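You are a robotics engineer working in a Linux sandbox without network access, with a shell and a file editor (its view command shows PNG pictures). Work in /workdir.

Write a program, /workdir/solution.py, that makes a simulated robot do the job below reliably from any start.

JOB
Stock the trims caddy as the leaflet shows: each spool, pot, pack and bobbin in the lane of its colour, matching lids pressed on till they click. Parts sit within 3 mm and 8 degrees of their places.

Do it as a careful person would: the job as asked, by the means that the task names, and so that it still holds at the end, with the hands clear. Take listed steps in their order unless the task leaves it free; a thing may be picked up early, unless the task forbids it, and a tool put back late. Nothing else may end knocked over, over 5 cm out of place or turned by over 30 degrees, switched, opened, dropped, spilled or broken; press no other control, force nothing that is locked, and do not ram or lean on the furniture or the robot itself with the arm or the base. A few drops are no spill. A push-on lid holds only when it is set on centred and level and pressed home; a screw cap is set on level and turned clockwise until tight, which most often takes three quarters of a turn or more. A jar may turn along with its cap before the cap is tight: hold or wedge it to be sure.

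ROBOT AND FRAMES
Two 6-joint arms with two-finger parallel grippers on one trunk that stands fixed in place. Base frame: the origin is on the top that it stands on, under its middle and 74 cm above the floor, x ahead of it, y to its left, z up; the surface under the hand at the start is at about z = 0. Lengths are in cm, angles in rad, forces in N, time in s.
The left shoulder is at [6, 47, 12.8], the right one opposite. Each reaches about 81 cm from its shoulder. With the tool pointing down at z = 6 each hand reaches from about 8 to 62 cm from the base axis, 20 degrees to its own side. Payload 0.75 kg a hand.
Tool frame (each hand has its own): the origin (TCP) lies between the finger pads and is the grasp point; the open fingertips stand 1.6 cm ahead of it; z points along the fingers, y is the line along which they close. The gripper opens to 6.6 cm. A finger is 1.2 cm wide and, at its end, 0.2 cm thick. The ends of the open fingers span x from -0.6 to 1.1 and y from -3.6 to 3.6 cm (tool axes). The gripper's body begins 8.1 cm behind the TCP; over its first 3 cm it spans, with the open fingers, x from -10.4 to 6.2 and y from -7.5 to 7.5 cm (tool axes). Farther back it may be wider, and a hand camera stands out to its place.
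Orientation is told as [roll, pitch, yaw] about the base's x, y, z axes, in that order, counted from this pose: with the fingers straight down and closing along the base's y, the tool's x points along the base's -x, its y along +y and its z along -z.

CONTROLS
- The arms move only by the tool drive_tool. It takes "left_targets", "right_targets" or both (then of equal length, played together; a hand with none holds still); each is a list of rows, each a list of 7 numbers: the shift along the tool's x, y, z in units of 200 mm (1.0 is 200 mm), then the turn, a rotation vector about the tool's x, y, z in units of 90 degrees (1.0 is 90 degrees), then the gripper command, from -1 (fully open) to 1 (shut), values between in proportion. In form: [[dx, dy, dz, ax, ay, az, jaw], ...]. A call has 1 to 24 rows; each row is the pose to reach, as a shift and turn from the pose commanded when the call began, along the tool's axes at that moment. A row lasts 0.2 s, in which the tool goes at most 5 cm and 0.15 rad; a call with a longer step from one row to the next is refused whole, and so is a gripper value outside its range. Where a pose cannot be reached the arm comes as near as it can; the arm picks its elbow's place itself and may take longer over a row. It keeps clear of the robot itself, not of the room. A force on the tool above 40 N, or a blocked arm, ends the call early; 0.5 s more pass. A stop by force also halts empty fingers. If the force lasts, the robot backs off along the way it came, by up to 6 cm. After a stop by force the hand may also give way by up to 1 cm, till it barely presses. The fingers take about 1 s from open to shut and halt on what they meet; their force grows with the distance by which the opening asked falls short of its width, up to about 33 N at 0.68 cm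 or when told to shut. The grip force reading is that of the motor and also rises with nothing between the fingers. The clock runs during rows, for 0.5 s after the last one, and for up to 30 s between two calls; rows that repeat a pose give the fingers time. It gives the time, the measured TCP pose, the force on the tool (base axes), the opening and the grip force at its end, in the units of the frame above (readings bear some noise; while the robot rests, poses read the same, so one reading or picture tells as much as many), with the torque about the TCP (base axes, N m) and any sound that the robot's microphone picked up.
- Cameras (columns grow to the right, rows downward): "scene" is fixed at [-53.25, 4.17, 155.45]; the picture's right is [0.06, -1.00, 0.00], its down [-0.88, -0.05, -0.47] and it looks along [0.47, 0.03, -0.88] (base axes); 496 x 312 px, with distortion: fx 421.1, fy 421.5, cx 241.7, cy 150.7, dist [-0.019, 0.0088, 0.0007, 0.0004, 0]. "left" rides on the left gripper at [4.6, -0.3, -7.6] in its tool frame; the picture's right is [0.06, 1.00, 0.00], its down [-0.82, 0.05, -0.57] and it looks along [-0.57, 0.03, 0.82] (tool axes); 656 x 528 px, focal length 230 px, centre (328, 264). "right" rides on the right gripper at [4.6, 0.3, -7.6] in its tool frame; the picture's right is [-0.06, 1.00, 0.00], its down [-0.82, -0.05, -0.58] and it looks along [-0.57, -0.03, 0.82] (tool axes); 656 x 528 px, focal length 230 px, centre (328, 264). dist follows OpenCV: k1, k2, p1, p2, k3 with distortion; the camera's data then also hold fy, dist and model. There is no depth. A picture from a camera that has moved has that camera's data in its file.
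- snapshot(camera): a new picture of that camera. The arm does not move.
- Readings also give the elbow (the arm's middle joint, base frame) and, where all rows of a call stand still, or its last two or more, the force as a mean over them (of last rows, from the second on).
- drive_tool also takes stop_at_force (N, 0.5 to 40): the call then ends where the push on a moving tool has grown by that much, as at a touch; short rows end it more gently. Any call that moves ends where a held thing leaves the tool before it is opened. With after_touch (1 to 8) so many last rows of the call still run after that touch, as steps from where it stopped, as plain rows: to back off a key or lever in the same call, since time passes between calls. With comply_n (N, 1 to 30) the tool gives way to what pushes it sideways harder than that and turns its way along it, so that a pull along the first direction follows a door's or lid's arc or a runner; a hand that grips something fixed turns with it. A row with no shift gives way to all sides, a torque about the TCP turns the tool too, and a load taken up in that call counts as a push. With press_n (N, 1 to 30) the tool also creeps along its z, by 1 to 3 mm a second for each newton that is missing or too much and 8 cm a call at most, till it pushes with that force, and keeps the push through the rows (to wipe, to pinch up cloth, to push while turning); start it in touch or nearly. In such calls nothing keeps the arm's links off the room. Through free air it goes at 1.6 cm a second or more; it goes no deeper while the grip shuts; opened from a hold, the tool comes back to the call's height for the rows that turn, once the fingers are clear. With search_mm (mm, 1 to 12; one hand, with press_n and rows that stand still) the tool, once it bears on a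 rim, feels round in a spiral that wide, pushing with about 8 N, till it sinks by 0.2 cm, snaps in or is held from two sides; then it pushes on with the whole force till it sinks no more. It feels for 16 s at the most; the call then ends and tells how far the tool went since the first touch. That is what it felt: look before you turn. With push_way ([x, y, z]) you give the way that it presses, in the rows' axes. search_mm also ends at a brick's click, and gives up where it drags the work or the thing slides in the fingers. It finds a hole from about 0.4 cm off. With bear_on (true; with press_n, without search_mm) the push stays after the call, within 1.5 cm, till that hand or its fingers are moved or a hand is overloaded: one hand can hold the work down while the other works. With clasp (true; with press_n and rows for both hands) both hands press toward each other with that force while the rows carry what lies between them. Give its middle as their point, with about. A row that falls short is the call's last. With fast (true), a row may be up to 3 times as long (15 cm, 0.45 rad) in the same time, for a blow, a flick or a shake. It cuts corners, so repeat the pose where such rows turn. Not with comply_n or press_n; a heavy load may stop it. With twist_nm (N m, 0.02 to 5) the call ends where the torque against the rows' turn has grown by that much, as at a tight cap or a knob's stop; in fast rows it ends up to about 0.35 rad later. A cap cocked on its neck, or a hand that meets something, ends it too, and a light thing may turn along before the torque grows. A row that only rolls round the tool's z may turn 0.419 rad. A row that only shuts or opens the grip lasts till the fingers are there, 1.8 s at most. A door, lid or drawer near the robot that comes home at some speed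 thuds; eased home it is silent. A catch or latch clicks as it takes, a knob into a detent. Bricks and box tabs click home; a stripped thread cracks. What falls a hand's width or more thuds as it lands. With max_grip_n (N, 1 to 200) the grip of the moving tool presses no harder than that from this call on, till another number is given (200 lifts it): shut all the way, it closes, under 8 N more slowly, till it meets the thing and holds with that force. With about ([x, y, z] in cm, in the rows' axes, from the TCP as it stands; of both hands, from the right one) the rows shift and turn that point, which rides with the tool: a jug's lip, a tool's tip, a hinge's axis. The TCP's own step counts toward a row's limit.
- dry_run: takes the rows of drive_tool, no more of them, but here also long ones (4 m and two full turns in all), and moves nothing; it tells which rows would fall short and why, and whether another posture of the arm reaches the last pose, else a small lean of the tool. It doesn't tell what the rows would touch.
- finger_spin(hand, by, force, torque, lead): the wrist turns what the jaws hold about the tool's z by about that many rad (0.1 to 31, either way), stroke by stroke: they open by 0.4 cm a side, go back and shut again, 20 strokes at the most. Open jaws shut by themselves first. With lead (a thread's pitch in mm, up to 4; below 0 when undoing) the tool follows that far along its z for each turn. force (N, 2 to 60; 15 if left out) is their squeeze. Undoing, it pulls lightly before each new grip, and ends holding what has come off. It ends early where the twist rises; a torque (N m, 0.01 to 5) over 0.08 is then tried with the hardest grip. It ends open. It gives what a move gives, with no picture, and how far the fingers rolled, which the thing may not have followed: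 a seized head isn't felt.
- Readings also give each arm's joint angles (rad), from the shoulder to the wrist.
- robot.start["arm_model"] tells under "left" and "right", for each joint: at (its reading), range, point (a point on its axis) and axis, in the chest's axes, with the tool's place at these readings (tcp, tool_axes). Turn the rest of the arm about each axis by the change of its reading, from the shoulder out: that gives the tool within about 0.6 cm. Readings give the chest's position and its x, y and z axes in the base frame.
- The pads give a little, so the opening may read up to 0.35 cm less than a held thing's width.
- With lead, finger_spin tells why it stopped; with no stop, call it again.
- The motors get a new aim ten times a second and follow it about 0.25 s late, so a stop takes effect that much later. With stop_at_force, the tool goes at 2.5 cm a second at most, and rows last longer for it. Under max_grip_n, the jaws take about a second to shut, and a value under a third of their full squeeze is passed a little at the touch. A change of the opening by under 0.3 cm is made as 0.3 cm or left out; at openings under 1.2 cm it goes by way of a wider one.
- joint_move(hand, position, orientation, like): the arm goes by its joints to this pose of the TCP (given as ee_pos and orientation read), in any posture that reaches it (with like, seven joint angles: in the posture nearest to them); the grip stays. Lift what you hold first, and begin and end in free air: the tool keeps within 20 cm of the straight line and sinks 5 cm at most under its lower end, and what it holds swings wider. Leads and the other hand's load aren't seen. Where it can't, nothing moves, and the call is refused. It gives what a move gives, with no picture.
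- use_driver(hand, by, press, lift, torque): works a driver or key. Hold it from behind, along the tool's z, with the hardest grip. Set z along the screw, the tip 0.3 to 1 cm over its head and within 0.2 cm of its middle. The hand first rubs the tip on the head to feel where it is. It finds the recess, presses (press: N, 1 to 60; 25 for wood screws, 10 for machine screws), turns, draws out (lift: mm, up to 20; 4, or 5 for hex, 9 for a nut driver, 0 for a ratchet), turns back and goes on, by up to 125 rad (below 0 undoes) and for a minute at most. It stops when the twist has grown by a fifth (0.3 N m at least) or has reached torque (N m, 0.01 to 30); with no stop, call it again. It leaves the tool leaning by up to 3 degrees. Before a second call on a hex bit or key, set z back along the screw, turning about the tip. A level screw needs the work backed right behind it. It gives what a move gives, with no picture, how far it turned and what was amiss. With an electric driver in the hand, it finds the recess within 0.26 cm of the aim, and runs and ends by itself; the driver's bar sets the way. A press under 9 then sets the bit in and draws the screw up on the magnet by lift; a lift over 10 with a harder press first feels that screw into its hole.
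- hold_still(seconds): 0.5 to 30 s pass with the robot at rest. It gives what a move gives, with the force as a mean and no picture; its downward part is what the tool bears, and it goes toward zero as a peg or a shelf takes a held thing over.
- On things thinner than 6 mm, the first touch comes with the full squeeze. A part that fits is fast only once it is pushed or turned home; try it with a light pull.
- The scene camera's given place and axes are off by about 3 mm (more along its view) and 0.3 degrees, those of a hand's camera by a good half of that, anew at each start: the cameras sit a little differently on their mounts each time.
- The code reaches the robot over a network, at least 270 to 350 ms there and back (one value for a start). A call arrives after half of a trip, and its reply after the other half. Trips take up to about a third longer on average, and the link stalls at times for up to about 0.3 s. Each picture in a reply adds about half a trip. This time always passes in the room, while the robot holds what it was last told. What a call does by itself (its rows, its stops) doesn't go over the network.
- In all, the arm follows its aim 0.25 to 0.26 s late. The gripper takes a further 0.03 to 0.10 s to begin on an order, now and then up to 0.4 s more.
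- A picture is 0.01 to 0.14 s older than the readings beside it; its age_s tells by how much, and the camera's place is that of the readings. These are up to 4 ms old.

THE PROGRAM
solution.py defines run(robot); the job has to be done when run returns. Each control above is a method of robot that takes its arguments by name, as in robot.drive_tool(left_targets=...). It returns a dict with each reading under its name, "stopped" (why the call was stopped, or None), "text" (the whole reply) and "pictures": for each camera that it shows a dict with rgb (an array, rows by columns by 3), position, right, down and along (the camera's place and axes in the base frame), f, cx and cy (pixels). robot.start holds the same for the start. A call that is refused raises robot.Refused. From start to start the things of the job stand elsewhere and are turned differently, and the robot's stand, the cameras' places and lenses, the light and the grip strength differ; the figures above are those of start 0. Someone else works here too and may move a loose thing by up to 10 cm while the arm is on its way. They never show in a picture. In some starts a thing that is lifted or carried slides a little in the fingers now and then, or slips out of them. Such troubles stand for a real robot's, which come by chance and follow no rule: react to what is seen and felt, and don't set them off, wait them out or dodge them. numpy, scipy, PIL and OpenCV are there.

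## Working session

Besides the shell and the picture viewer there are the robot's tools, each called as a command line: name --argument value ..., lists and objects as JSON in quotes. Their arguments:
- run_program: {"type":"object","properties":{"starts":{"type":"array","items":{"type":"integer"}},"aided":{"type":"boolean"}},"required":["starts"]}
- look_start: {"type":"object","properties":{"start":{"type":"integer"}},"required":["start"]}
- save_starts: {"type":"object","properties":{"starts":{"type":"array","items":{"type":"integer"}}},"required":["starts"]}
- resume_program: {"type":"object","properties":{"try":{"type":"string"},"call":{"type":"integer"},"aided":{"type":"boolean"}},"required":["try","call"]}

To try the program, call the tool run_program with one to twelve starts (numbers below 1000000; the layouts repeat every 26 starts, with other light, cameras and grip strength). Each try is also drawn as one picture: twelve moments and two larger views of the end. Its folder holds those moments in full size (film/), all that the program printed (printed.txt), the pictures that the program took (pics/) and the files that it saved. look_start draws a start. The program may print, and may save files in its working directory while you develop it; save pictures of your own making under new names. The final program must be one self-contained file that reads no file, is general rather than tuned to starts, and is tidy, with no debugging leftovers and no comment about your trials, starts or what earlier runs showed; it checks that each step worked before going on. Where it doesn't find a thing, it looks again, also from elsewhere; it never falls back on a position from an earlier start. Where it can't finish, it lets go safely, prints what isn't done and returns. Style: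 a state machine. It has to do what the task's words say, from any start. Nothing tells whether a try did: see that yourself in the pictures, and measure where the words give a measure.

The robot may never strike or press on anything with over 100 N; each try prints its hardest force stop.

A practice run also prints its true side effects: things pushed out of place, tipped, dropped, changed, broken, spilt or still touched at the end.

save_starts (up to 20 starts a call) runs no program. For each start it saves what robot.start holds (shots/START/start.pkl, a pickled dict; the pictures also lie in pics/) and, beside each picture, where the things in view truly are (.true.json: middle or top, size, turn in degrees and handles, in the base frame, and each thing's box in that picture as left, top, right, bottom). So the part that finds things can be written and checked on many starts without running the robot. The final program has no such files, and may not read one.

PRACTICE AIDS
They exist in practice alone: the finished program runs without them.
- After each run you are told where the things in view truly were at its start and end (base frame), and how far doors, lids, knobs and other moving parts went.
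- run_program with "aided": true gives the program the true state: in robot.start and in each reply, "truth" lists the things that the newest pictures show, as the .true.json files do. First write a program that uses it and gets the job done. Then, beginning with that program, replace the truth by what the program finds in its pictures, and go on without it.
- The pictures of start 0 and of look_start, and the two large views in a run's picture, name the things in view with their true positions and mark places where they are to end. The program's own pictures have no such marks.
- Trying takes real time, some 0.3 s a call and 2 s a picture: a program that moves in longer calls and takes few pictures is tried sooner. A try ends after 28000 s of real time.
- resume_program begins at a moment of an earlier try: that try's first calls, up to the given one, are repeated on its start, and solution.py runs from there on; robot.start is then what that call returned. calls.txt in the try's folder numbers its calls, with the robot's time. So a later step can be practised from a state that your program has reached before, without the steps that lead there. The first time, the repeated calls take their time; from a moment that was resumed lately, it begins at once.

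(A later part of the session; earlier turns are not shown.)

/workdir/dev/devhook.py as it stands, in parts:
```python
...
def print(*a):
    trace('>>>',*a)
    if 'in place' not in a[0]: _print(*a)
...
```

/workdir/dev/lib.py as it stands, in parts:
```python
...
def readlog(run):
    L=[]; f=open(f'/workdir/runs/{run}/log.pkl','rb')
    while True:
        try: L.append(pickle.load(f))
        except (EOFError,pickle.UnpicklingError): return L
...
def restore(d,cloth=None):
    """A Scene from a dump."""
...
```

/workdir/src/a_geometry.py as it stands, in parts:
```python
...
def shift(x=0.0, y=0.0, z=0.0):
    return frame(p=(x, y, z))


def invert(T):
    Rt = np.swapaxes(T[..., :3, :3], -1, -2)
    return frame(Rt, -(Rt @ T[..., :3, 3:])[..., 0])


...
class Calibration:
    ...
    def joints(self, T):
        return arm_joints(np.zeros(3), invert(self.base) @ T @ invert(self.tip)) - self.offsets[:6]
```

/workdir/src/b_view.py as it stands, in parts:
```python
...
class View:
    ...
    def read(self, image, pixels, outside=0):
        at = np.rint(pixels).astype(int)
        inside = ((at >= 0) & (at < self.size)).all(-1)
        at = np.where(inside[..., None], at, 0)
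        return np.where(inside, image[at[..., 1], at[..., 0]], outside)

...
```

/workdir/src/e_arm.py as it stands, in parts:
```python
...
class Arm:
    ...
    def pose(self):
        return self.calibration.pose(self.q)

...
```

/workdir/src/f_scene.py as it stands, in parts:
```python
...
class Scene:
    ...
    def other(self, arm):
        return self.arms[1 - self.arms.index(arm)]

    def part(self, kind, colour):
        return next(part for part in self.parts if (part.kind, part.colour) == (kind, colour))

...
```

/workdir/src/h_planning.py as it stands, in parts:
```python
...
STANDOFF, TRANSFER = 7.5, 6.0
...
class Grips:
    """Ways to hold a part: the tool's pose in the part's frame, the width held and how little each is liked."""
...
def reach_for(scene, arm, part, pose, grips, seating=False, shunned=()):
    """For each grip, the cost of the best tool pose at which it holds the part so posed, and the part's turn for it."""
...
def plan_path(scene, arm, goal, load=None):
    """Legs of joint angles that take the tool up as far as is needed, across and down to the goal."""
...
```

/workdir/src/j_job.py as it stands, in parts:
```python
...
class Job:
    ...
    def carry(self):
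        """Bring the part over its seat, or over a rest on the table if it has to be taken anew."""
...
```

```bash
cd /workdir; cat src/a_geometry.py; cat src/d_shapes.py
```

```text
"""Stock the trims caddy in the leaflet's order: bobbins, pots, lids, packs, spools.

Lengths are in cm and angles in rad. A pose is a 4 x 4 matrix; most helpers also take stacks of them.
"""
import copy
from dataclasses import dataclass
from functools import cached_property
from itertools import product

import cv2
import numpy as np
from scipy.ndimage import binary_closing, binary_fill_holes, distance_transform_edt, gaussian_filter1d, label, map_coordinates
from scipy.optimize import least_squares
from scipy.spatial.transform import Rotation

cv2.setNumThreads(1)


# ---------------------------------------------------------------- geometry

UP = np.array([0.0, 0.0, 1.0])
DOWNWARD = np.diag([-1.0, 1.0, -1.0])


def unit(v):
    return v / (np.linalg.norm(v, axis=-1, keepdims=True) + 1e-12)


def turn(axis, angle):
    """Rotation matrices about the x (0), y (1) or z (2) axis."""
    i, j = (axis + 1) % 3, (axis + 2) % 3
    R = np.zeros(np.shape(angle) + (3, 3))
    R[..., axis, axis] = 1
    R[..., i, i] = R[..., j, j] = np.cos(angle)
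    R[..., j, i] = np.sin(angle)
    R[..., i, j] = -np.sin(angle)
    return R


def rotation(vector):
    vector = np.array(vector, float)
    return Rotation.from_rotvec(vector.reshape(-1, 3)).as_matrix().reshape(vector.shape + (3,))


def frame(R=np.eye(3), p=(0, 0, 0)):
    T = np.zeros(np.broadcast_shapes(np.shape(R)[:-2], np.shape(p)[:-1]) + (4, 4))
    T[..., :3, :3], T[..., :3, 3], T[..., 3, 3] = R, p, 1
    return T


def shift(x=0.0, y=0.0, z=0.0):
    return frame(p=(x, y, z))


def invert(T):
    Rt = np.swapaxes(T[..., :3, :3], -1, -2)
    return frame(Rt, -(Rt @ T[..., :3, 3:])[..., 0])


def carry(T, points):
    return points @ np.swapaxes(T[..., :3, :3], -1, -2) + T[..., None, :3, 3]


def nudge(step):
    """The pose made of a shift and a rotation vector."""
    step = np.asarray(step, float)
    return frame(rotation(step[..., 3:]), step[..., :3])


def step_between(A, B):
    """The shift and rotation vector that lead from A to B, in the axes of A."""
    D = invert(A) @ B
    spin = Rotation.from_matrix(D[..., :3, :3].reshape(-1, 3, 3)).as_rotvec()
    return np.concatenate([D[..., :3, 3], spin.reshape(D.shape[:-2] + (3,))], -1)


def covariance(pose, about, sigmas):
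    """The covariance, in a pose's own axes, of independent shifts and turns along the axes of another frame."""
    D = invert(pose) @ about
    R = D[:3, :3]
    J = np.block([[R, np.cross(D[:3, 3], R.T).T], [np.zeros((3, 3)), R]])
    return J @ np.diag(np.square(sigmas)) @ J.T


def distance(A, B):
    return np.linalg.norm(A[..., :3, 3] - B[..., :3, 3], axis=-1)


def heading(T):
    return np.arctan2(T[..., 1, 0], T[..., 0, 0])


def slant(T):
    """The angle between a pose's z axis and the vertical."""
    return np.arccos(np.clip(T[..., 2, 2], -1, 1))


def aim(yaw, lean=0.0, roll=0.0):
    """A tool orientation whose fingers lean from straight down toward the given heading."""
    return turn(2, yaw) @ turn(1, -np.asarray(lean)) @ DOWNWARD @ turn(2, roll)


def grid(*axes):
    return np.stack(np.meshgrid(*axes, indexing="ij"), -1).reshape(-1, len(axes))


def span(low, high, step):
    return np.linspace(low, high, int(np.ceil(abs(high - low) / step - 1e-9)) + 1)


def cells(low, high, step):
    bounds = span(low, high, step)
    return (bounds[1:] + bounds[:-1]) / 2


def ramp(values, low, high):
    return np.clip((values - low) / (high - low), 0, 1)


# ---------------------------------------------------------------- arm kinematics

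SHOULDERS = {"left": np.array([6, 47, 12.8]), "right": np.array([6, -47, 12.8])}
UPPER_ARM = np.array([5.955, 0, 30.0])
FOREARM, HAND = 30.0, 19.97
WRIST_TO_TOOL = np.array([[0, 0, 1.0], [0, 1, 0], [-1, 0, 0]])


def arm_chain(shoulder, q):
    """Elbow, wrist and tool pose for the six joint angles."""
    upper = turn(2, q[..., 0]) @ turn(1, q[..., 1])
    elbow = shoulder + upper @ UPPER_ARM
    fore = upper @ turn(1, q[..., 2] - np.pi / 2)
    wrist = elbow + FOREARM * fore[..., 0]
    hand = fore @ turn(0, q[..., 3]) @ turn(1, q[..., 4]) @ turn(0, q[..., 5])
    return elbow, wrist, frame(hand @ WRIST_TO_TOOL, wrist + HAND * hand[..., 0])


def arm_joints(shoulder, T):
    """Joint angles for a tool pose; NaN where it is out of reach."""
    wrist = T[..., :3, 3] - HAND * T[..., :3, 2] - shoulder
    radius, height = np.hypot(wrist[..., 0], wrist[..., 1]), wrist[..., 2]
    far, upper = np.hypot(radius, height), np.linalg.norm(UPPER_ARM)
    cosine = (upper ** 2 + far ** 2 - FOREARM ** 2) / (2 * upper * far)
    rise = np.arctan2(radius, height) - np.arccos(np.where(abs(cosine) <= 1, cosine, np.nan))
    waist = np.arctan2(wrist[..., 1], wrist[..., 0])
    lift = rise - np.arctan2(UPPER_ARM[0], UPPER_ARM[2])
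    dip = np.arctan2(radius - upper * np.sin(rise), height - upper * np.cos(rise))
    fore = turn(2, waist) @ turn(1, dip - np.pi / 2)
    M = np.swapaxes(fore, -1, -2) @ T[..., :3, :3] @ WRIST_TO_TOOL.T
    return np.stack([waist, lift, dip - lift, np.arctan2(M[..., 1, 0], -M[..., 2, 0]),
                     np.arccos(np.clip(M[..., 0, 0], -1, 1)), np.arctan2(M[..., 0, 1], M[..., 0, 2])], -1)


class Calibration:
    """How an arm's true tool pose differs from its readings: joint, base and tool offsets."""

    SPREAD = np.r_[0.012, 0.015, 0.02, 0.035, 0.04, 0.04, [0.5] * 3, [0.004] * 3, [0.25] * 3, [0.005] * 3]

    def __init__(self, side, offsets=np.zeros(18)):
        self.offsets = offsets
        self.base = shift(*SHOULDERS[side]) @ nudge(offsets[6:12])
        self.tip = nudge(offsets[12:])

    def pose(self, q):
        return self.base @ arm_chain(np.zeros(3), q + self.offsets[:6])[2] @ self.tip

    def joints(self, T):
        return arm_joints(np.zeros(3), invert(self.base) @ T @ invert(self.tip)) - self.offsets[:6]


# ---------------------------------------------------------------- the shapes of things

class Block:
    """A box, centred on its frame."""

    def __init__(self, *half):
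        self.half = np.array(half, float)
        self.corners = box_corners(-self.half, self.half)
        pairs = [(a, b) for a in self.corners for b in self.corners if (a < b).sum() == 1 and (a <= b).all()]
        self.skin = np.vstack([segment(a, b, max(0.5, self.half.max() / 6))[:, :3] for a, b in pairs])
        self.edges = np.vstack([segment(a, b, max(0.17, self.half.max() / 20), 0.15 * self.half.min())
                                for a, b in pairs])

    @cached_property
    def facets(self):
        """Small patches that tile its surface: middle, normal and area of each."""
        patches = []
        for axis, sign in product(range(3), (-1, 1)):
            cuts = [cells(-half, half, 0.55) for half in self.half]
            cuts[axis] = [sign * self.half[axis]]
            points = grid(*cuts)
            area = 4 * self.half.prod() / self.half[axis] / len(points)
            patches.append(np.c_[points, np.tile([*sign * np.eye(3)[axis], area], (len(points), 1))])
        return np.vstack(patches)

    def distance(self, points):
        beyond = abs(points) - self.half
        return np.linalg.norm(np.maximum(beyond, 0), axis=-1) + np.minimum(beyond.max(-1), 0)

    def outline(self, eye):
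        """Its silhouette, and the creases between faces that both show well."""
        points = self.edges[:, :3]
        facing = (abs(points) > self.half - 1e-6) * np.sign(points) * unit(eye - points)
        shown = ((facing > 0).sum(1) == 1) | ((facing > 0.06).sum(1) == 2)
        return points[shown], self.edges[shown, 3:]


class Round:
    """A stack of cylinders (radius, bottom, top) about its frame's z axis, with the rims (radius, z) that show."""

    def __init__(self, sections, rims=()):
        self.sections = np.array(sections, float)
        radius, height = self.sections[:, 0].max(), self.sections[:, 2].max()
        self.half = np.array([radius, radius, height])
        self.corners = np.vstack([circle(0, 0, z, radius, 16)[:, :3] for z in (-height, height)])
        self.skin = np.vstack([circle(0, 0, z, radius, 20)[:, :3] for z in span(-height, height, 0.7)])
        self.edges = np.vstack([np.zeros((0, 6))] + [circle(0, 0, z, r, int(16 + 22 * r)) for r, z in rims])

    @cached_property
    def facets(self):
        radius, _, height = self.half
        area = np.pi * radius * (2 * radius + 4 * height) / 190
        ends, sides = round(np.pi * radius ** 2 / area), round(4 * np.pi * radius * height / area)
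        order = np.arange(ends + sides) + 0.5
        spokes = turn(2, order * np.pi * (3 - 5 ** 0.5))[:, :, 0]
        disc = spokes[:ends] * radius * np.sqrt(order[:ends, None] / ends)
        wall = spokes[:sides] * radius + UP * height * (2 * order[:sides, None] / sides - 1)
        points = np.vstack([disc + height * UP, disc - height * UP, wall])
        normals = np.vstack([np.tile(UP, (ends, 1)), np.tile(-UP, (ends, 1)), spokes[:sides]])
        return np.c_[points, normals, np.full(len(points), area)]

    def distance(self, points):
        out, up = np.hypot(points[..., 0], points[..., 1]) - self.half[0], abs(points[..., 2]) - self.half[2]
        return np.hypot(np.maximum(out, 0), np.maximum(up, 0)) + np.minimum(np.maximum(out, up), 0)

    def outline(self, eye):
        edges, away = [self.edges], np.hypot(*eye[:2])
        for radius, bottom, top in self.sections:
            if top - bottom > 0.7 and away > radius:
                for angle in np.arctan2(eye[1], eye[0]) + np.arccos(radius / away) * np.array([-1, 1]):
                    x, y = radius * np.cos(angle), radius * np.sin(angle)
                    edges.append(segment((x, y, bottom), (x, y, top), 0.22, 0.2))
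        edges = np.vstack(edges)
        points, rays = edges[:, :3], eye - edges[:, :3]
        nearest = -(points * rays)[:, :2].sum(1) / ((rays[:, :2] ** 2).sum(1) + 1e-9)
        climb_rate = np.where(abs(rays[:, 2]) < 1e-6, 1e-6, rays[:, 2])
        hidden = np.zeros(len(edges), bool)
        for radius, bottom, top in self.sections:
            enter, leave = np.sort([(z - points[:, 2]) / climb_rate for z in (bottom + 0.003, top - 0.003)], 0)
            closest = points + rays * np.clip(nearest, np.maximum(enter, 0), leave)[:, None]
            hidden |= (leave > 0) & (np.hypot(closest[:, 0], closest[:, 1]) < radius - 0.003)
        return points[~hidden], edges[~hidden, 3:]


def rod(radius, length):
    return Round([(radius, -length / 2, length / 2)])


SHAPES = {
    "bobbin": Round([(1.325, -0.5, 0.5)], [(1.325, 0.5), (1.325, -0.45), (0.32, 0.5), (0.32, -0.5)]),
    "pot": Round([(1.99, -1.65, 1.0), (1.79, 1.0, 1.65)],
                 [(1.99, -1.62), (1.99, 1.0), (1.79, 1.01), (1.79, 1.65), (1.565, 1.65)]),
    "lid": Round([(2.048, -0.52, 0.37), (1.96, 0.37, 0.52)], [(2.048, -0.52), (2.048, 0.37), (1.96, 0.52)]),
    "pack": Block(2.58, 0.785, 2.09),
    "spool": Round([(1.775, -2.9, -2.75), (1.705, -2.75, 2.75), (1.775, 2.75, 2.9)],
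                   [(1.775, 2.9), (1.775, -2.82), (0.4, 2.9), (0.4, -2.9)]),
}


@dataclass(eq=False)
class Body:
    shape: object
    pose: np.ndarray

    def distance(self, points):
        return self.shape.distance((points - self.pose[:3, 3]) @ self.pose[:3, :3])

    def skin(self):
        return carry(self.pose, self.shape.skin)


def standing(shape, base):
    return Body(shape, base @ shift(z=shape.half[2]))


def link(start, end, radius):
    along = unit(end - start)
    across = unit(np.cross(along, (0.1, 1, 0.01)))
    axes = np.c_[across, np.cross(along, across), along]
    return Body(rod(radius, np.linalg.norm(end - start) + radius), frame(axes, (start + end) / 2))
```

```bash
cd /workdir; sed -n 131,170p runs/021_start28/trace.txt | cut -c1-150; grep -n -B8 -A6 "out of reach\|no clear path" runs/020_start36/trace.txt | cut -c1-150; cat src/c_landmarks.py | sed -n 1,110p
```

```text
[136 307s] approach black bobbin true at [16.7, 20.0, 1.2]|90
   plan left cost 10.2 lean 52 grip [1.03 0.   0.95] 38 rest None
   Caddy #138 0.48/294 [ 1.9  0.5 -0.8 -0.5  0.1 -0.2]
   track #138 0.78/70 [ 0.1 -0.2 -0.1 -0.8 -0.3  0. ]
   track #140 0.77/136 [-0.3 -0.1 -0.1  0.4 -0.5 -0. ]
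[140 314s] grasp  
      slide #142 z 2.35 [0.8 0.2 0.7] [-0.7 -0.2  2.3] gap 4.11
   held #146 0.77/65 [ 1.9  0.  -0.2  0.  -0.1 -0. ] true at [16.7, 20.0, 6.8]|90
[146 324s] carry  
>>> black bobbin: there is no clear path
[146 324s] recover  
[147 327s] carry  
>>> black bobbin: there is no clear path
[147 327s] recover  
[148 328s] carry  
>>> black bobbin: there is no clear path
[148 328s] recover  
[149 330s] carry  
>>> black bobbin: there is no clear path
[149 330s] recover  
[150 331s] carry  
>>> black bobbin: there is no clear path
[150 331s] recover  
[151 332s] carry  
>>> black bobbin: there is no clear path
[151 332s] recover  
[152 334s] carry  
>>> black bobbin: there is no clear path
[152 334s] recover  
[153 335s] carry  
>>> black bobbin: there is no clear path
[153 335s] recover  
[154 337s] carry  
   held #156 0.82/64 [ 0.   0.1  0.3 -0.2 -0.5  0. ] true at [12.5, 21.9, 4.6]|179
   Caddy #156 0.59/2 [-1.8 -0.  -0.4 -0.  -0.1  0.1]
[156 342s] set_down  
      slide #158 z 1.20 [ 0.3 -0.9  3.4] [-0.8 -2.5 13.1] gap 2.52
[161 354s] choose  true at [12.5, 21.8, 0.5]|180
[161 354s] approach white bobbin true at [11.8, -33.8, 0.5]|0
   plan right cost 2.3 lean 10 grip [0.51 0.   1.33] 10 rest None
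449-      slide #452 z 8.40 [-0.3 -0.8  0.8] [ 1.3 -1.6  2. ] gap 1.49
450-      slide #453 z 7.75 [-0.3 -0.4 -0.2] [-0.4 -0.8  1.5] gap 1.49
451-      slide #454 z 6.95 [-0.2 -0.7  3.7] [ 1.8 -0.7  9.7] gap 1.49
452-   #455 drive_tool stopped in row 5 (left hand): it sank and bears again, or is held from two sides; the commanded pose is now the measured one No
453-      feel [30.2   0.05  6.68] [ 1.2 -2.3  4.6]
454-      slide #457 z 6.03 [0.6 3.3 2.7] [-1.7  3.7 17. ] gap 1.52
455-   held #458 0.79/43 [  0.5  -0.3   2.9  -0.1 -15.6  -1.3] true seat [-0.2 -0.   0.6]|17
456-   Caddy #458 0.77/176 [ 0.   0.1  0.4 -0.1  0.1 -0. ]
457:>>> white pack: a pose is out of reach
458-[458 901s] recover  
459-[459 905s] carry  
460-   held #462 0.77/45 [ 0.2  0.1  0.9 -0.   0.1  0.5] true seat [ 0.2 -0.4  7.3]|2
461-   Caddy #462 0.81/173 [-0.5 -0.2  0.3 -0.1  0.1  0. ]
462-[462 913s] insert  
463-   held #464 0.85/44 [ 0.   0.  -0.1  0.  -0.1  0.1] true seat [-0.1  0.1  3.9]|1


# ---------------------------------------------------------------- the caddy and the boards

COLOURS = ("black", "pink", "white")
LANES = {"black": -8.2, "pink": 0.0, "white": 8.2}
COLOUR_KINDS = {"black": BLACK, "pink": PINK, "white": GREY}
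CADDY_HALF, CADDY_TOP, LANE_HALF = np.array([12.5, 10.5]), 1.8, np.array([3.41, 10.1])
PIN_Y, PIN_HEIGHT, PIN_RADIUS = -8.4, 1.6, 0.26
PEG_Y, PEG_HEIGHT, PEG_RADIUS = 7.5, 4.0, 0.35
RING_Y, RING_HEIGHT, RING_INNER, RING_OUTER = 0.8, 1.04, 2.04, 2.455
SLOT_Y, SLOT_HEIGHT, SLOT_INNER, SLOT_OUTER = -4.6, 1.32, np.array([2.665, 0.865]), np.array([3.095, 1.29])
BOARD_HALF, BOARD_TOP = np.array([13.5, 11.0]), 0.8


class Landmark:
    """A flat thing of known look that lies level on the table. Its frame is at the middle of its top."""

    height = channel = turns = edges = swatches = None

    def __init__(self):
        self.pose = None

    def outline(self, eye):
        return self.edges[:, :3], self.edges[:, 3:]

    def lay(self, x, y, yaw):
        return frame(turn(2, yaw), np.stack(np.broadcast_arrays(x, y, self.height), -1))

    def likeness(self, views, masks, poses, thinning=1):
        """How well the colours in the views suit each pose."""
        points, kinds, weights = (values[::thinning] for values in self.swatches)
        stakes = 0.4 * np.maximum(weights, 0) * (kinds != WOOD)
        total = np.zeros(len(poses))
        for view, mask in zip(views, masks):
            visible = np.where(mask > 0, view.kinds, HIDDEN)
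            for k in range(0, len(poses), 1000):
                seen = view.read(visible, view.project(carry(poses[k:k + 1000], points))[0], HIDDEN)
                total[k:k + 1000] += (seen == kinds) @ weights - (seen != HIDDEN) @ stakes
        return total

    def search(self, views, masks, xs, ys):
        """The level pose within the given ranges that suits the views best."""
        poses = self.lay(*grid(span(*xs, 2.0), span(*ys, 2.0), np.arange(0, self.turns, 0.26)).T)
        best = poses[np.argsort(-self.likeness(views, masks, poses, 7))[:12]]
        return climb(lambda T: self.likeness(views, masks, T), best, np.array([1.5, 1.5, 0, 0, 0, 0.15]), 7, 60)

    def sight(self, view, mask, pose, doubt):
        """Fit it in one view, from a pose that may be off by about doubt cm."""
        spread = doubt * np.array([1, 1, 0.6, 0.03, 0.03, 0.04])
        start = pose
        if doubt > 0.3:
            def score(poses):
                return self.likeness([view], [mask], poses) - 2 * ((step_between(pose, poses) / spread) ** 2).sum(1)
            start = climb(score, pose, spread, 12, 80)
        return fit_outline(self.outline, [view], [mask], start, spread, (6, 4, 3, 2, 2), self.channel, anchor=pose)


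class Board(Landmark):
    height, channel, turns = BOARD_TOP, (-1.7, 1.7, 0.0), np.pi
    edges = rectangle(0, 0, 0, *BOARD_HALF, 0.5)

    def __init__(self):
        super().__init__()
        inside = np.vstack([rectangle(0, 0, 0, *(BOARD_HALF - inset), 1.3)[:, :3] for inset in (0.2, 0.8, 2.0, 5.0)])
        outside = np.vstack([rectangle(0, 0, 0, *(BOARD_HALF + out), 1.3)[:, :3] for out in (0.2, 0.8, 2.0)])
        self.swatches = (np.vstack([inside, outside]), np.full(len(inside) + len(outside), GREEN),
                         np.r_[np.ones(len(inside)), np.full(len(outside), -0.8)])


class Caddy(Landmark):
    height, channel, turns = CADDY_TOP, (0.15, 1.1, -1.25), 2 * np.pi

    def __init__(self):
        super().__init__()
        edges = [rectangle(0, 0, -0.12, *(CADDY_HALF - 0.03), 0.5)]
        wood = [rectangle(0, 0, 0, *(CADDY_HALF - 0.2), 1.2)]
        patches = []
        for colour, x in LANES.items():
            edges += [reverse(rectangle(x, 0, 0, *LANE_HALF, 0.5)),
                      circle(x, RING_Y, RING_HEIGHT, RING_OUTER, 36),
                      reverse(circle(x, RING_Y, RING_HEIGHT, RING_INNER, 36)),
                      rectangle(x, SLOT_Y, SLOT_HEIGHT, *SLOT_OUTER, 0.5),
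                      reverse(rectangle(x, SLOT_Y, SLOT_HEIGHT, *SLOT_INNER, 0.5))]
            wood += [circle(x, RING_Y, RING_HEIGHT, (RING_INNER + RING_OUTER) / 2, 20),
                     rectangle(x, SLOT_Y, SLOT_HEIGHT, *(SLOT_INNER + SLOT_OUTER) / 2, 0.9),
                     rectangle(x, 0, 0, LANE_HALF[0] + 0.35, LANE_HALF[1] + 0.15, 1.2)]
            lane = grid(x + span(-3.1, 3.1, 1.3), np.r_[span(-9.8, -7, 1.4), -2.5, span(4, 9.8, 1.5)], [0])
            patches.append((lane, COLOUR_KINDS[colour], 0.4 if colour == "white" else 1.0))
            if colour != "white":
                patches.append((grid(x + span(-3, 3, 1.2), [-14, -12, 12, 14], [0]), COLOUR_KINDS[colour], -1.0))
        patches += [(np.vstack(wood)[:, :3], WOOD, 1.5),
                    (rectangle(0, 0, -1, *(CADDY_HALF + 1.2), 1.5)[:, :3], WOOD, -1.0)]
        self.edges = np.vstack(edges)
        self.swatches = (np.vstack([points for points, _, _ in patches]),
                         np.concatenate([np.full(len(points), kind) for points, kind, _ in patches]),
                         np.concatenate([np.full(len(points), weight) for points, _, weight in patches]))

    def lane(self, colour):
        return carry(self.pose, box_corners((*-LANE_HALF, 0), (*LANE_HALF, 0)) + (LANES[colour], 0, 0))

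    def outline(self, eye):
        """Its edges between wood and paint, less those behind the walls of the rings and slots."""
        points = self.edges[:, :3]
        rise = (eye - points) / np.maximum(eye[2] - points[:, 2:], 0.1)
        hidden = np.zeros(len(points), bool)
        for z in (0.4, 0.8, RING_HEIGHT, SLOT_HEIGHT):
            x, y = (points + rise * (z - points[:, 2:]))[:, :2].T
            x = abs(x - np.clip(np.rint(x / LANES["white"]), -1, 1) * LANES["white"])
            wall = (x < SLOT_OUTER[0] + 0.15) & (abs(y - SLOT_Y) < SLOT_OUTER[1] + 0.15)
```

```bash
cd /workdir; cat > dev/t_path.py <<'E'
exec(open('/workdir/dev/lib.py').read())
run=sys.argv[1]; n=int(sys.argv[2]); L=readlog(run); cloth=next((e['cloth'] for e in L if e.get('tag')=='cloth'),None)
d=[e for e in L if e.get('tag')=='state' and e['state']=='carry' and e['n']==n][0]; sc=restore(d,cloth); arm=sc.arms[d['arm']=='left']; part=sc.parts[d['part']]; hold=d['hold']
grip=Grips(invert(hold)[None],np.array([2.65]),np.zeros(1))
costs,turned=reach_for(sc,arm,part,sc.caddy.pose@part.seat,grip,True); goal=shift(z=STANDOFF)@turned[0]@grip.poses[0]
print(costs,arm.q,arm.calibration.joints(goal),arm.pose[:3,3],goal[:3,3],sc.other(arm).pose[:3,3])
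_c=clearances
def clearances(*a,**k):
    r=_c(*a,**k); print(len(a[1]),r.min().round(2),np.unravel_index(r.argmin(),r.shape),r.shape); return r
try: plan_path(sc,arm,goal,carry(hold,part.shape.skin))
except Setback as e: print(e)
E
python dev/t_path.py 021_start28 146 | head -40; cat src/b_view.py
```

```text
[12.] [-1.79  0.07  2.34  0.93  1.23 -2.39] [-1.61  0.19  1.89  0.72  1.14  1.27] [15.3  20.14  7.76] [16.38  8.37 10.69] [ 33.   -41.98  21.15]
2 1.3 (np.int64(0), np.int64(0)) (7, 2)
1 1.3 (np.int64(0), np.int64(0)) (3, 1)
148 -0.78 (np.int64(2), np.int64(112)) (8, 148)
1 1.3 (np.int64(0), np.int64(0)) (5, 1)
2 1.3 (np.int64(0), np.int64(0)) (7, 2)
3 1.3 (np.int64(0), np.int64(0)) (3, 3)
145 -0.73 (np.int64(2), np.int64(109)) (6, 145)
1 1.3 (np.int64(0), np.int64(0)) (5, 1)
2 1.3 (np.int64(0), np.int64(0)) (7, 2)
4 1.3 (np.int64(0), np.int64(0)) (3, 4)
144 -0.71 (np.int64(2), np.int64(108)) (6, 144)
2 1.3 (np.int64(0), np.int64(0)) (5, 2)
2 1.3 (np.int64(0), np.int64(0)) (7, 2)
6 1.3 (np.int64(0), np.int64(0)) (3, 6)
143 -0.71 (np.int64(1), np.int64(108)) (5, 143)
4 1.3 (np.int64(0), np.int64(0)) (5, 4)
2 1.3 (np.int64(0), np.int64(0)) (7, 2)
8 1.3 (np.int64(0), np.int64(0)) (3, 8)
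142 -0.7 (np.int64(1), np.int64(107)) (5, 142)
6 1.3 (np.int64(0), np.int64(0)) (5, 6)
2 1.3 (np.int64(0), np.int64(0)) (7, 2)
11 1.3 (np.int64(0), np.int64(0)) (3, 11)
141 -0.69 (np.int64(1), np.int64(106)) (5, 141)
9 1.3 (np.int64(0), np.int64(0)) (5, 9)
2 1.3 (np.int64(0), np.int64(0)) (7, 2)
14 1.3 (np.int64(0), np.int64(0)) (3, 14)
139 -0.69 (np.int64(1), np.int64(105)) (5, 139)
12 1.3 (np.int64(0), np.int64(0)) (5, 12)
2 1.3 (np.int64(0), np.int64(0)) (7, 2)
1 1.3 (np.int64(0), np.int64(0)) (3, 1)
216 -4.02 (np.int64(2), np.int64(173)) (8, 216)
1 1.3 (np.int64(0), np.int64(0)) (5, 1)
2 1.3 (np.int64(0), np.int64(0)) (7, 2)
3 1.3 (np.int64(0), np.int64(0)) (3, 3)
212 -4.03 (np.int64(2), np.int64(169)) (6, 212)
1 1.3 (np.int64(0), np.int64(0)) (5, 1)
2 1.3 (np.int64(0), np.int64(0)) (7, 2)
4 1.3 (np.int64(0), np.int64(0)) (3, 4)
209 -4.13 (np.int64(2), np.int64(165)) (6, 209)


# ---------------------------------------------------------------- pictures and edge fitting

GREY, BLACK, PINK, GREEN, WOOD, HIDDEN = range(6)
TABLE_LEVEL = 140.0
FINGER_TIP, FINGER_MIDDLE = 1.65, 0.29
# Points on a finger are given as x, distance outside the pad, z. The outline is what the hand camera sees.
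FINGER_OUTLINE = np.array([[-1.11, 0.25, -1.0], [-0.18, 0.0, 1.67], [0.77, 0.0, 1.67], [0.77, 0.3, 1.67],
                           [1.33, 1.41, -1.0]])
FINGER_HULLS = (np.vstack([FINGER_OUTLINE, [[1.75, 2.2, -3.0], [-2.15, 0.5, -4.0], [-2.4, 0.4, -5.5], [0, 0.2, -8.1]]]),
                np.array([[2.4, 0.9, -4.0], [2.4, 2.5, -4.0], [2.6, 2.6, -4.8], [2.8, 2.7, -7.0], [0, 0.2, -8.1],
                          [-2.15, 0.5, -4.0]]))


def on_finger(points, gap, sign):
    return (points + (0, gap / 2, 0)) * (1, sign, 1)


def table_colour(pictures):
    """The mean colour of the bright, nearly neutral surfaces, which are mostly the table."""
    pixels = np.vstack([cv2.blur(rgb[:200], (5, 5))[::6, ::6].reshape(-1, 3) for rgb in pictures]) + 1.0
    level = pixels.mean(1)
    chroma = -np.diff(np.log(pixels), axis=1)
    bright = level > np.percentile(level, 55)
    cast = np.median(chroma[bright], 0)
    for radius in (0.15, 0.1, 0.06, 0.06):
        tint = np.linalg.norm(chroma - cast, axis=1)
        near = tint <= max(radius, np.percentile(tint[bright], 10))
        cast = np.median(chroma[near & bright], 0)
    return np.median(pixels[near & (level > 0.5 * np.median(level[bright]))], 0)


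def classify(rgb):
    soft = cv2.GaussianBlur(rgb.astype(np.float32), (0, 0), 1.0)
    logs = np.log(soft + 10)
    red, yellow = logs[..., 0] - logs[..., 1], logs[..., 1] - logs[..., 2]
    level = soft.mean(2) / TABLE_LEVEL
    kinds = np.where(level < 0.52, BLACK, GREY).astype(np.uint8)
    kinds[(red < -0.085) & (level > 0.3)] = GREEN
    kinds[(red > 0.19) & (level > 0.17)] = PINK
    kinds[(yellow > 0.17) & (red > 0.08) & (yellow > 0.55 * red) & (level > 0.17)] = WOOD
    return kinds


def vividness(rgb):
    """High for the pink of the parts, lower for the mauve of the cloth, zero for grey."""
    return np.log(cv2.GaussianBlur(rgb.astype(np.float32), (0, 0), 1.2) + 10) @ np.float32([1, -0.1, -0.9])


class View:
    """A white-balanced picture from a hand camera, with the joint angles at which it was taken."""

    def __init__(self, arm, picture):
        self.arm, self.q, self.gap = arm, arm.q.copy(), arm.gap
        self.focal, self.centre = picture["f"], np.array([picture["cx"], picture["cy"]]) - 0.5
        self.rgb = np.clip(picture["rgb"] * (TABLE_LEVEL / arm.table_colour) + 0.5, 0, 255).astype(np.uint8)
        self.kinds = classify(self.rgb)
        self.size = np.array(self.kinds.shape[::-1])
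        self.clear = np.zeros(self.kinds.shape, np.uint8)
        self.clear[3:-35, 3:-3] = 1
        self.locate()

    def locate(self):
        self.tool = self.arm.calibration.pose(self.q)
        self.pose = self.tool @ self.arm.mount
        self.eye = self.pose[:3, 3]

    def moved(self, change):
        view = copy.copy(self)
        view.tool, view.pose = change @ self.tool, change @ self.pose
        view.eye = view.pose[:3, 3]
        return view

    def project(self, points):
        local = (points - self.eye) @ self.pose[:3, :3]
        depth = local[..., 2]
        return local[..., :2] / np.maximum(depth, 0.3)[..., None] * self.focal + self.centre, depth

    def rays(self, pixels):
        local = np.concatenate([(pixels - self.centre) / self.focal, np.ones(pixels.shape[:-1] + (1,))], -1)
        return local @ self.pose[:3, :3].T

    def read(self, image, pixels, outside=0):
        at = np.rint(pixels).astype(int)
        inside = ((at >= 0) & (at < self.size)).all(-1)
        at = np.where(inside[..., None], at, 0)
        return np.where(inside, image[at[..., 1], at[..., 0]], outside)

    def blank(self, mask, points, margin=2):
        """Clear a mask where the convex body with these corner points shows."""
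        pixels, depth = self.project(points)
        if (depth > 0.3).sum() > 2:
            hull = cv2.convexHull(np.rint(np.clip(pixels[depth > 0.3], -8000, 8000)).astype(np.int32))
            cv2.fillConvexPoly(mask, hull, 0)
            cv2.polylines(mask, [hull], True, 0, 2 * margin + 1)

    def mask(self, bodies=(), margin=3):
        """Where neither the fingers nor the given bodies hide the scene."""
        mask = self.clear.copy()
        for sign in (-1, 1):
            for hull in FINGER_HULLS:
                self.blank(mask, carry(self.tool, on_finger(hull, self.gap, sign)), margin)
        for body in bodies:
            self.blank(mask, body.skin())
        return mask


@dataclass
class Fit:
    pose: np.ndarray
    information: np.ndarray
    support: float
    count: float


def edge_offsets(view, pixels, normals, reach, channel):
    """How far along each normal the likeliest edge lies, and how clear it is (0 to 1)."""
    steps = np.arange(-np.ceil(reach) - 2, np.ceil(reach) + 2.01, 0.5)
    spots = pixels[:, None] + steps[:, None] * normals[:, None]
    across = (normals[:, ::-1] * (1, -1))[:, None]
    lines = [cv2.remap(view.rgb, (spots + k * across).astype(np.float32), None, cv2.INTER_CUBIC,
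                       borderMode=cv2.BORDER_REPLICATE).astype(np.float32) for k in (-1.5, 0, 1.5)]
    profile = sum(lines) / 3
    slope = 2 * gaussian_filter1d(profile, 1.2, axis=1, order=1)
    skew = gaussian_filter1d(lines[2] - lines[0], 1.2, axis=1) / 3
    strength = np.sqrt((slope ** 2).mean(2)) if channel is None else np.maximum(-slope @ np.float32(channel), 0)
    doubt = (2.0 + 0.03 * profile.mean(2)) ** 2 + 6 * (skew ** 2).mean(2) * (channel is None)
    clarity = (strength ** 2 / (strength ** 2 + doubt))[:, 1:-1]
    before, here, after = strength[:, :-2], strength[:, 1:-1], strength[:, 2:]
    peak = (here > before) & (here >= after) & (abs(steps[1:-1]) <= reach)
    offsets = steps[1:-1] + 0.25 * (after - before) / np.maximum(2 * here - before - after, 1e-6)
    merit = np.where(peak, clarity * here ** 0.3 * np.exp(-(steps[1:-1] / reach) ** 2), 0)
    best = np.arange(len(pixels)), merit.argmax(1)
    return np.where(peak[best], offsets[best], 0), np.where(peak[best], clarity[best], 0)


def fit_outline(outline, views, masks, pose, spread, reaches, channel=None, slack=0.0, anchor=None):
    """Move a model until its edges lie on those in the views.

    outline(eye) gives edge points and tangents in the model's frame; seen from the eye, the model lies to
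    the left of each tangent. spread is the uncertainty of the anchor pose, slack that of each view's place.
    """
    anchor = pose if anchor is None else anchor
    prior = np.diag(np.asarray(spread, float) ** -2) if np.ndim(spread) == 1 else np.linalg.inv(spread)
    drifts = np.zeros((len(views), 2))
    size = 6 + drifts.size
    for reach in reaches:
        rows, offsets, clarities, lengths = [np.zeros((0, size))], [[]], [[]], [[]]
        for index, (view, mask) in enumerate(zip(views, masks)):
            points, tangents = outline(carry(invert(pose), view.eye[None])[0])
            to_camera = invert(view.pose) @ pose
            pixels, depth = view.project(carry(pose, points))
            scale = view.focal / np.maximum(depth, 0.3)
            pixels += drifts[index] * scale[:, None]
            seen = (depth > 1.5) & (view.read(mask, pixels) > 0)
            if not seen.any():
                continue
            points, pixels, scale = points[seen], pixels[seen], scale[seen, None]
            slopes = (pixels - view.centre) / view.focal
            along = tangents[seen] @ to_camera[:3, :3].T
            along = along[:, :2] - slopes * along[:, 2:]
            normals = unit(along)[:, ::-1] * (-1, 1)
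            offset, clarity = edge_offsets(view, pixels, normals, reach, channel)
            clarity *= view.read(mask, pixels + offset[:, None] * normals)
            pull = np.c_[normals, -(normals * slopes).sum(1)] * scale @ to_camera[:3, :3]
            row = np.zeros((len(points), size))
            row[:, :3], row[:, 3:6] = pull, np.cross(points, pull)
            row[:, 6 + 2 * index:8 + 2 * index] = normals * scale
            length = np.minimum(1.25 * np.linalg.norm(along, axis=1), 1)
            rows.append(row), offsets.append(offset), clarities.append(clarity * length), lengths.append(length)
        rows, offsets, clarities, lengths = map(np.concatenate, (rows, offsets, clarities, lengths))
        stiffness = np.eye(size) / max(slack, 1e-4) ** 2
        stiffness[:6, :6] = prior
        back = stiffness @ np.r_[step_between(pose, anchor), -drifts.ravel()]
        step = np.zeros(size)
        for width in (0.6 * reach, 0.35 * reach, 0.25 * reach):
            weights = clarities / (1 + ((offsets - rows @ step) / max(width, 0.45)) ** 2) ** 2
            normal = rows.T @ (rows * weights[:, None]) / max(1.0, 0.3 * reach) ** 2
            step = np.linalg.solve(normal + stiffness, rows.T @ (weights * offsets) / max(1.0, 0.3 * reach) ** 2 + back)
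        pose = pose @ nudge(step[:6])
        drifts += step[6:].reshape(-1, 2)
    hits = clarities * np.exp(-((offsets - rows @ step) / 1.0) ** 2)
    return Fit(pose, normal[:6, :6], hits.sum() / max(lengths.sum(), 1), lengths.sum())


def segment(start, end, step, trim=0.0):
    """Edge points and tangents along a straight line."""
    start, end = np.asarray(start, float), np.asarray(end, float)
    length = np.linalg.norm(end - start)
    tangent = (end - start) / length
    places = span(trim, length - trim, step)[:, None]
    return np.c_[start + places * tangent, np.tile(tangent, (len(places), 1))]


def rectangle(x, y, z, half_x, half_y, step):
    corners = np.array([[1, -1, 0], [1, 1, 0], [-1, 1, 0], [-1, -1, 0]]) * (half_x, half_y, 0) + (x, y, z)
    return np.vstack([segment(corners[k - 1], corners[k], step, 0.25) for k in range(4)])


def circle(x, y, z, radius, count):
    angles = (np.arange(count) + 0.5) * 2 * np.pi / count
    cos, sin, one = np.cos(angles), np.sin(angles), np.ones(count)
    return np.c_[x + radius * cos, y + radius * sin, z * one, -sin, cos, 0 * one]


def reverse(edges):
    return edges * (1, 1, 1, -1, -1, -1)


def box_corners(low, high):
    return grid(*zip(low, high)).astype(float)


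def fit_mount(views):
    """The camera's true place on the hand, from where the finger ends show in views with one opening."""
    view = copy.copy(views[0])
    view.rgb = np.mean([other.rgb for other in views], 0).astype(np.uint8)
    edges = []
    for sign in (-1, 1):
        corners = on_finger(FINGER_OUTLINE, view.gap, sign)
        lines = np.vstack([segment(corners[k], corners[k + 1], 0.1, 0.15) for k in (0, 1, 3)])
        edges.append(lines if sign < 0 else reverse(lines))
    edges = np.vstack(edges)
    fit = fit_outline(lambda eye: (edges[:, :3], edges[:, 3:]), [view], [view.clear], view.tool,
                      [0.2, 0.15, 0.2, 0.002, 0.002, 0.002], (14, 10, 7, 5, 3, 2, 2), (-0.33, -0.33, -0.33))
    return invert(fit.pose) @ view.pose if fit.support > 0.4 else view.arm.mount


def climb(score, poses, spread, rounds=10, crowd=120):
    """Improve poses by scoring ever narrower random crowds around the best ones. The spread is in the base's axes."""
    random = np.random.default_rng(0)
    poses = poses.reshape(-1, 4, 4)
    for k in range(rounds):
        steps = random.standard_normal((crowd, 6)) * spread * 0.1 ** (k / rounds)
        parents = poses[np.arange(crowd) % len(poses)]
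        fresh = frame(rotation(steps[:, 3:]) @ parents[:, :3, :3], parents[:, :3, 3] + steps[:, :3])
        fresh[-1] = poses[0] @ nudge(step_between(poses[0], poses).mean(0)) if k else poses[0]
        poses = np.concatenate([poses, fresh])
        poses = poses[np.argsort(-score(poses))[:6]]
    return poses[0]
```

```bash
cd /workdir; python dev/mk_seat.py 021_start28 021_start39 021_start57; for s in 28 39 57; do echo == $s; grep -A40 "DROP" runs/021_start$s/trace.txt | awk '/DROP/{d=$0} /choose/{if(d!=""){print d, $0; d=""}}' | sed 's/  */ /g' | cut -c1-110; tail -1 runs/021_start$s/printed.txt; done
```

```text
021_start28 31 [('s', 4), ('s', 4), ('s', 4), ('s', 4), ('s', 4), ('s', 4), ('s', 4), ('s', 4), ('s', 4), ('s', 4), ('s', 4), ('s', 4), ('s', 4), ('s', 4), ('s', 4), ('s', 4), ('p', 2), ('p', 2), ('p', 6), ('s', 4), ('s', 4)]
021_start39 34 [('s', 4), ('s', 4), ('s', 4), ('s', 4), ('s', 4), ('s', 4), ('s', 4), ('s', 4), ('s', 4), ('s', 4), ('s', 4), ('p', 2), ('s', 4), ('p', 6), ('s', 4), ('s', 4), ('s', 4), ('s', 4), ('p', 6), ('p', 2), ('p', 6), ('s', 4), ('s', 4), ('s', 4), ('s', 4), ('s', 4)]
021_start57 43 [('s', 4), ('s', 4), ('s', 4), ('s', 4), ('s', 4), ('s', 4), ('s', 4), ('s', 4), ('s', 4), ('s', 4), ('s', 4), ('p', 2), ('p', 2), ('p', 2), ('p', 2), ('p', 2), ('p', 2), ('s', 4), ('s', 4), ('s', 4), ('s', 4), ('s', 4), ('s', 4), ('s', 4), ('s', 4), ('s', 4), ('p', 6), ('s', 4), ('s', 4), ('s', 4), ('s', 4), ('s', 4), ('s', 4)]
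== 28
 DROP black bobbin 1.2 6.0 [82 196s] choose true at [16.8, 14.9, 1.3]|90
 DROP pink bobbin 0.2 2.5 [110 253s] choose true seat [-0.1 -0. 0. ]|0
 DROP white bobbin 0.5 3.2 [181 391s] choose true at [15.6, -10.6, 0.5]|0
 DROP black pot 0.7 2.1 [231 480s] choose true seat [-0.2 -0.1 0.8]|30
 DROP pink pot 0.2 2.8 [258 541s] choose true seat [ 0.2 -0.3 0.8]|63
 DROP white pot 0.7 2.8 [285 599s] choose true seat [-0. 0.1 0.8]|33
 DROP black pack 1.2 6.0 [311 648s] choose true seat [-0.3 -0.1 0.7]|19
 DROP black lid 4.0 6.0 [347 723s] choose true at [8.1, 24.3, 0.5]|0
 DROP pink pack 0.2 3.0 [430 876s] choose true seat [ 0.2 -1.8 0.1]|88
 DROP white pack 0.5 3.3 [455 931s] choose true seat [-0.2 0. 0.6]|17
 DROP black spool 4.0 6.5 [517 1062s] choose true at [29.9, 17.0, 1.7]|90
 DROP pink lid 1.2 6.0 [588 1195s] choose true at [34.5, 0.2, 2.3]|180
 DROP pink spool 4.0 6.0 [729 1478s] choose true at [43.4, 6.4, 1.7]|90
 DROP white spool 0.5 7.4 [896 1778s] choose true at [34.7, -8.8, 3.5]|90
Not done: black bobbin, white pot, pink lid, white lid
== 39
 DROP black bobbin 0.5 4.4 [85 199s] choose true at [31.8, 10.2, 3.0]|140
 DROP pink bobbin 0.5 4.9 [112 254s] choose true at [27.0, 16.9, 1.2]|90
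 DROP white bobbin 0.5 2.2 [176 383s] choose true seat [-0.9 -0.3 0.8]|90
 DROP black pot 0.7 1.7 [206 453s] choose true seat [-0. 0.1 0. ]|0
 DROP pink pot 0.2 2.2 [243 533s] choose true seat [-0.1 -0. 0.8]|47
 DROP white pot 0.5 2.5 [280 616s] choose true seat [-0. -0.1 0. ]|0
 DROP black lid 0.2 1.8 [364 778s] choose true seat [-0.3 -0.1 0.5]|14
 DROP white lid 0.5 2.5 [391 832s] choose true at [12.4, -9.3, 0.5]|180
 DROP black pack 4.0 6.0 [418 887s] choose true seat [1.2 0.3 0.1]|90
 DROP pink pack 1.2 6.0 [497 1043s] choose true seat [ 0.9 -0.7 1.4]|0
 DROP white pack 4.0 6.0 [658 1356s] choose true at [16.3, 5.9, 4.7]|22
 DROP black spool 0.2 7.5 [709 1446s] choose true seat [-0. 0.1 0. ]|0
 DROP pink spool 4.0 6.7 [732 1495s] choose true at [25.3, -9.8, 4.7]|0
 DROP white spool 0.2 4.6 [794 1619s] choose true at [21.3, -15.6, 1.7]|90
Not done: pink pot, pink lid, white lid, black pack
== 57
 DROP black bobbin 0.2 4.5 [86 208s] choose true seat [-0. 0. 0.]|0
 DROP pink bobbin 1.2 6.0 [113 262s] choose true at [18.0, 0.2, 1.2]|90
 DROP white bobbin 4.0 6.0 [193 426s] choose true at [21.9, -12.3, 2.3]|0
 DROP black pot 0.7 2.5 [251 538s] choose true seat [-0. 0.1 0. ]|0
 DROP pink pot 0.2 2.0 [279 602s] choose true seat [0.1 0.1 0. ]|0
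 DROP white pot 0.7 2.8 [305 656s] choose true seat [0. 0.1 0. ]|0
 DROP black lid 0.2 3.9 [330 702s] choose true at [37.8, 2.9, 2.3]|180
 DROP pink lid 4.0 6.0 [554 1256s] choose true at [30.8, 3.6, 2.3]|180
 DROP white lid 0.2 1.6 [579 1304s] choose true at [38.0, -11.8, 2.3]|180
 DROP black pack 4.0 6.0 [774 1678s] choose true at [30.9, 17.4, 1.4]|101
 DROP pink pack 0.5 3.9 [845 1815s] choose true seat [0.1 1.4 0.5]|68
 DROP white pack 0.5 3.5 [901 1927s] choose true seat [ 0. -1.5 0.1]|101
 DROP black spool 0.5 5.8 [928 1992s] choose true at [41.2, 16.3, 1.7]|90
 DROP pink spool 1.2 7.3 [996 2122s] choose true at [38.4, -5.5, 3.5]|90
 DROP white spool 1.2 6.0 [1021 2169s] choose true at [45.2, -20.7, 2.5]|90
Not done: black lid, pink lid, white lid, white pack
```

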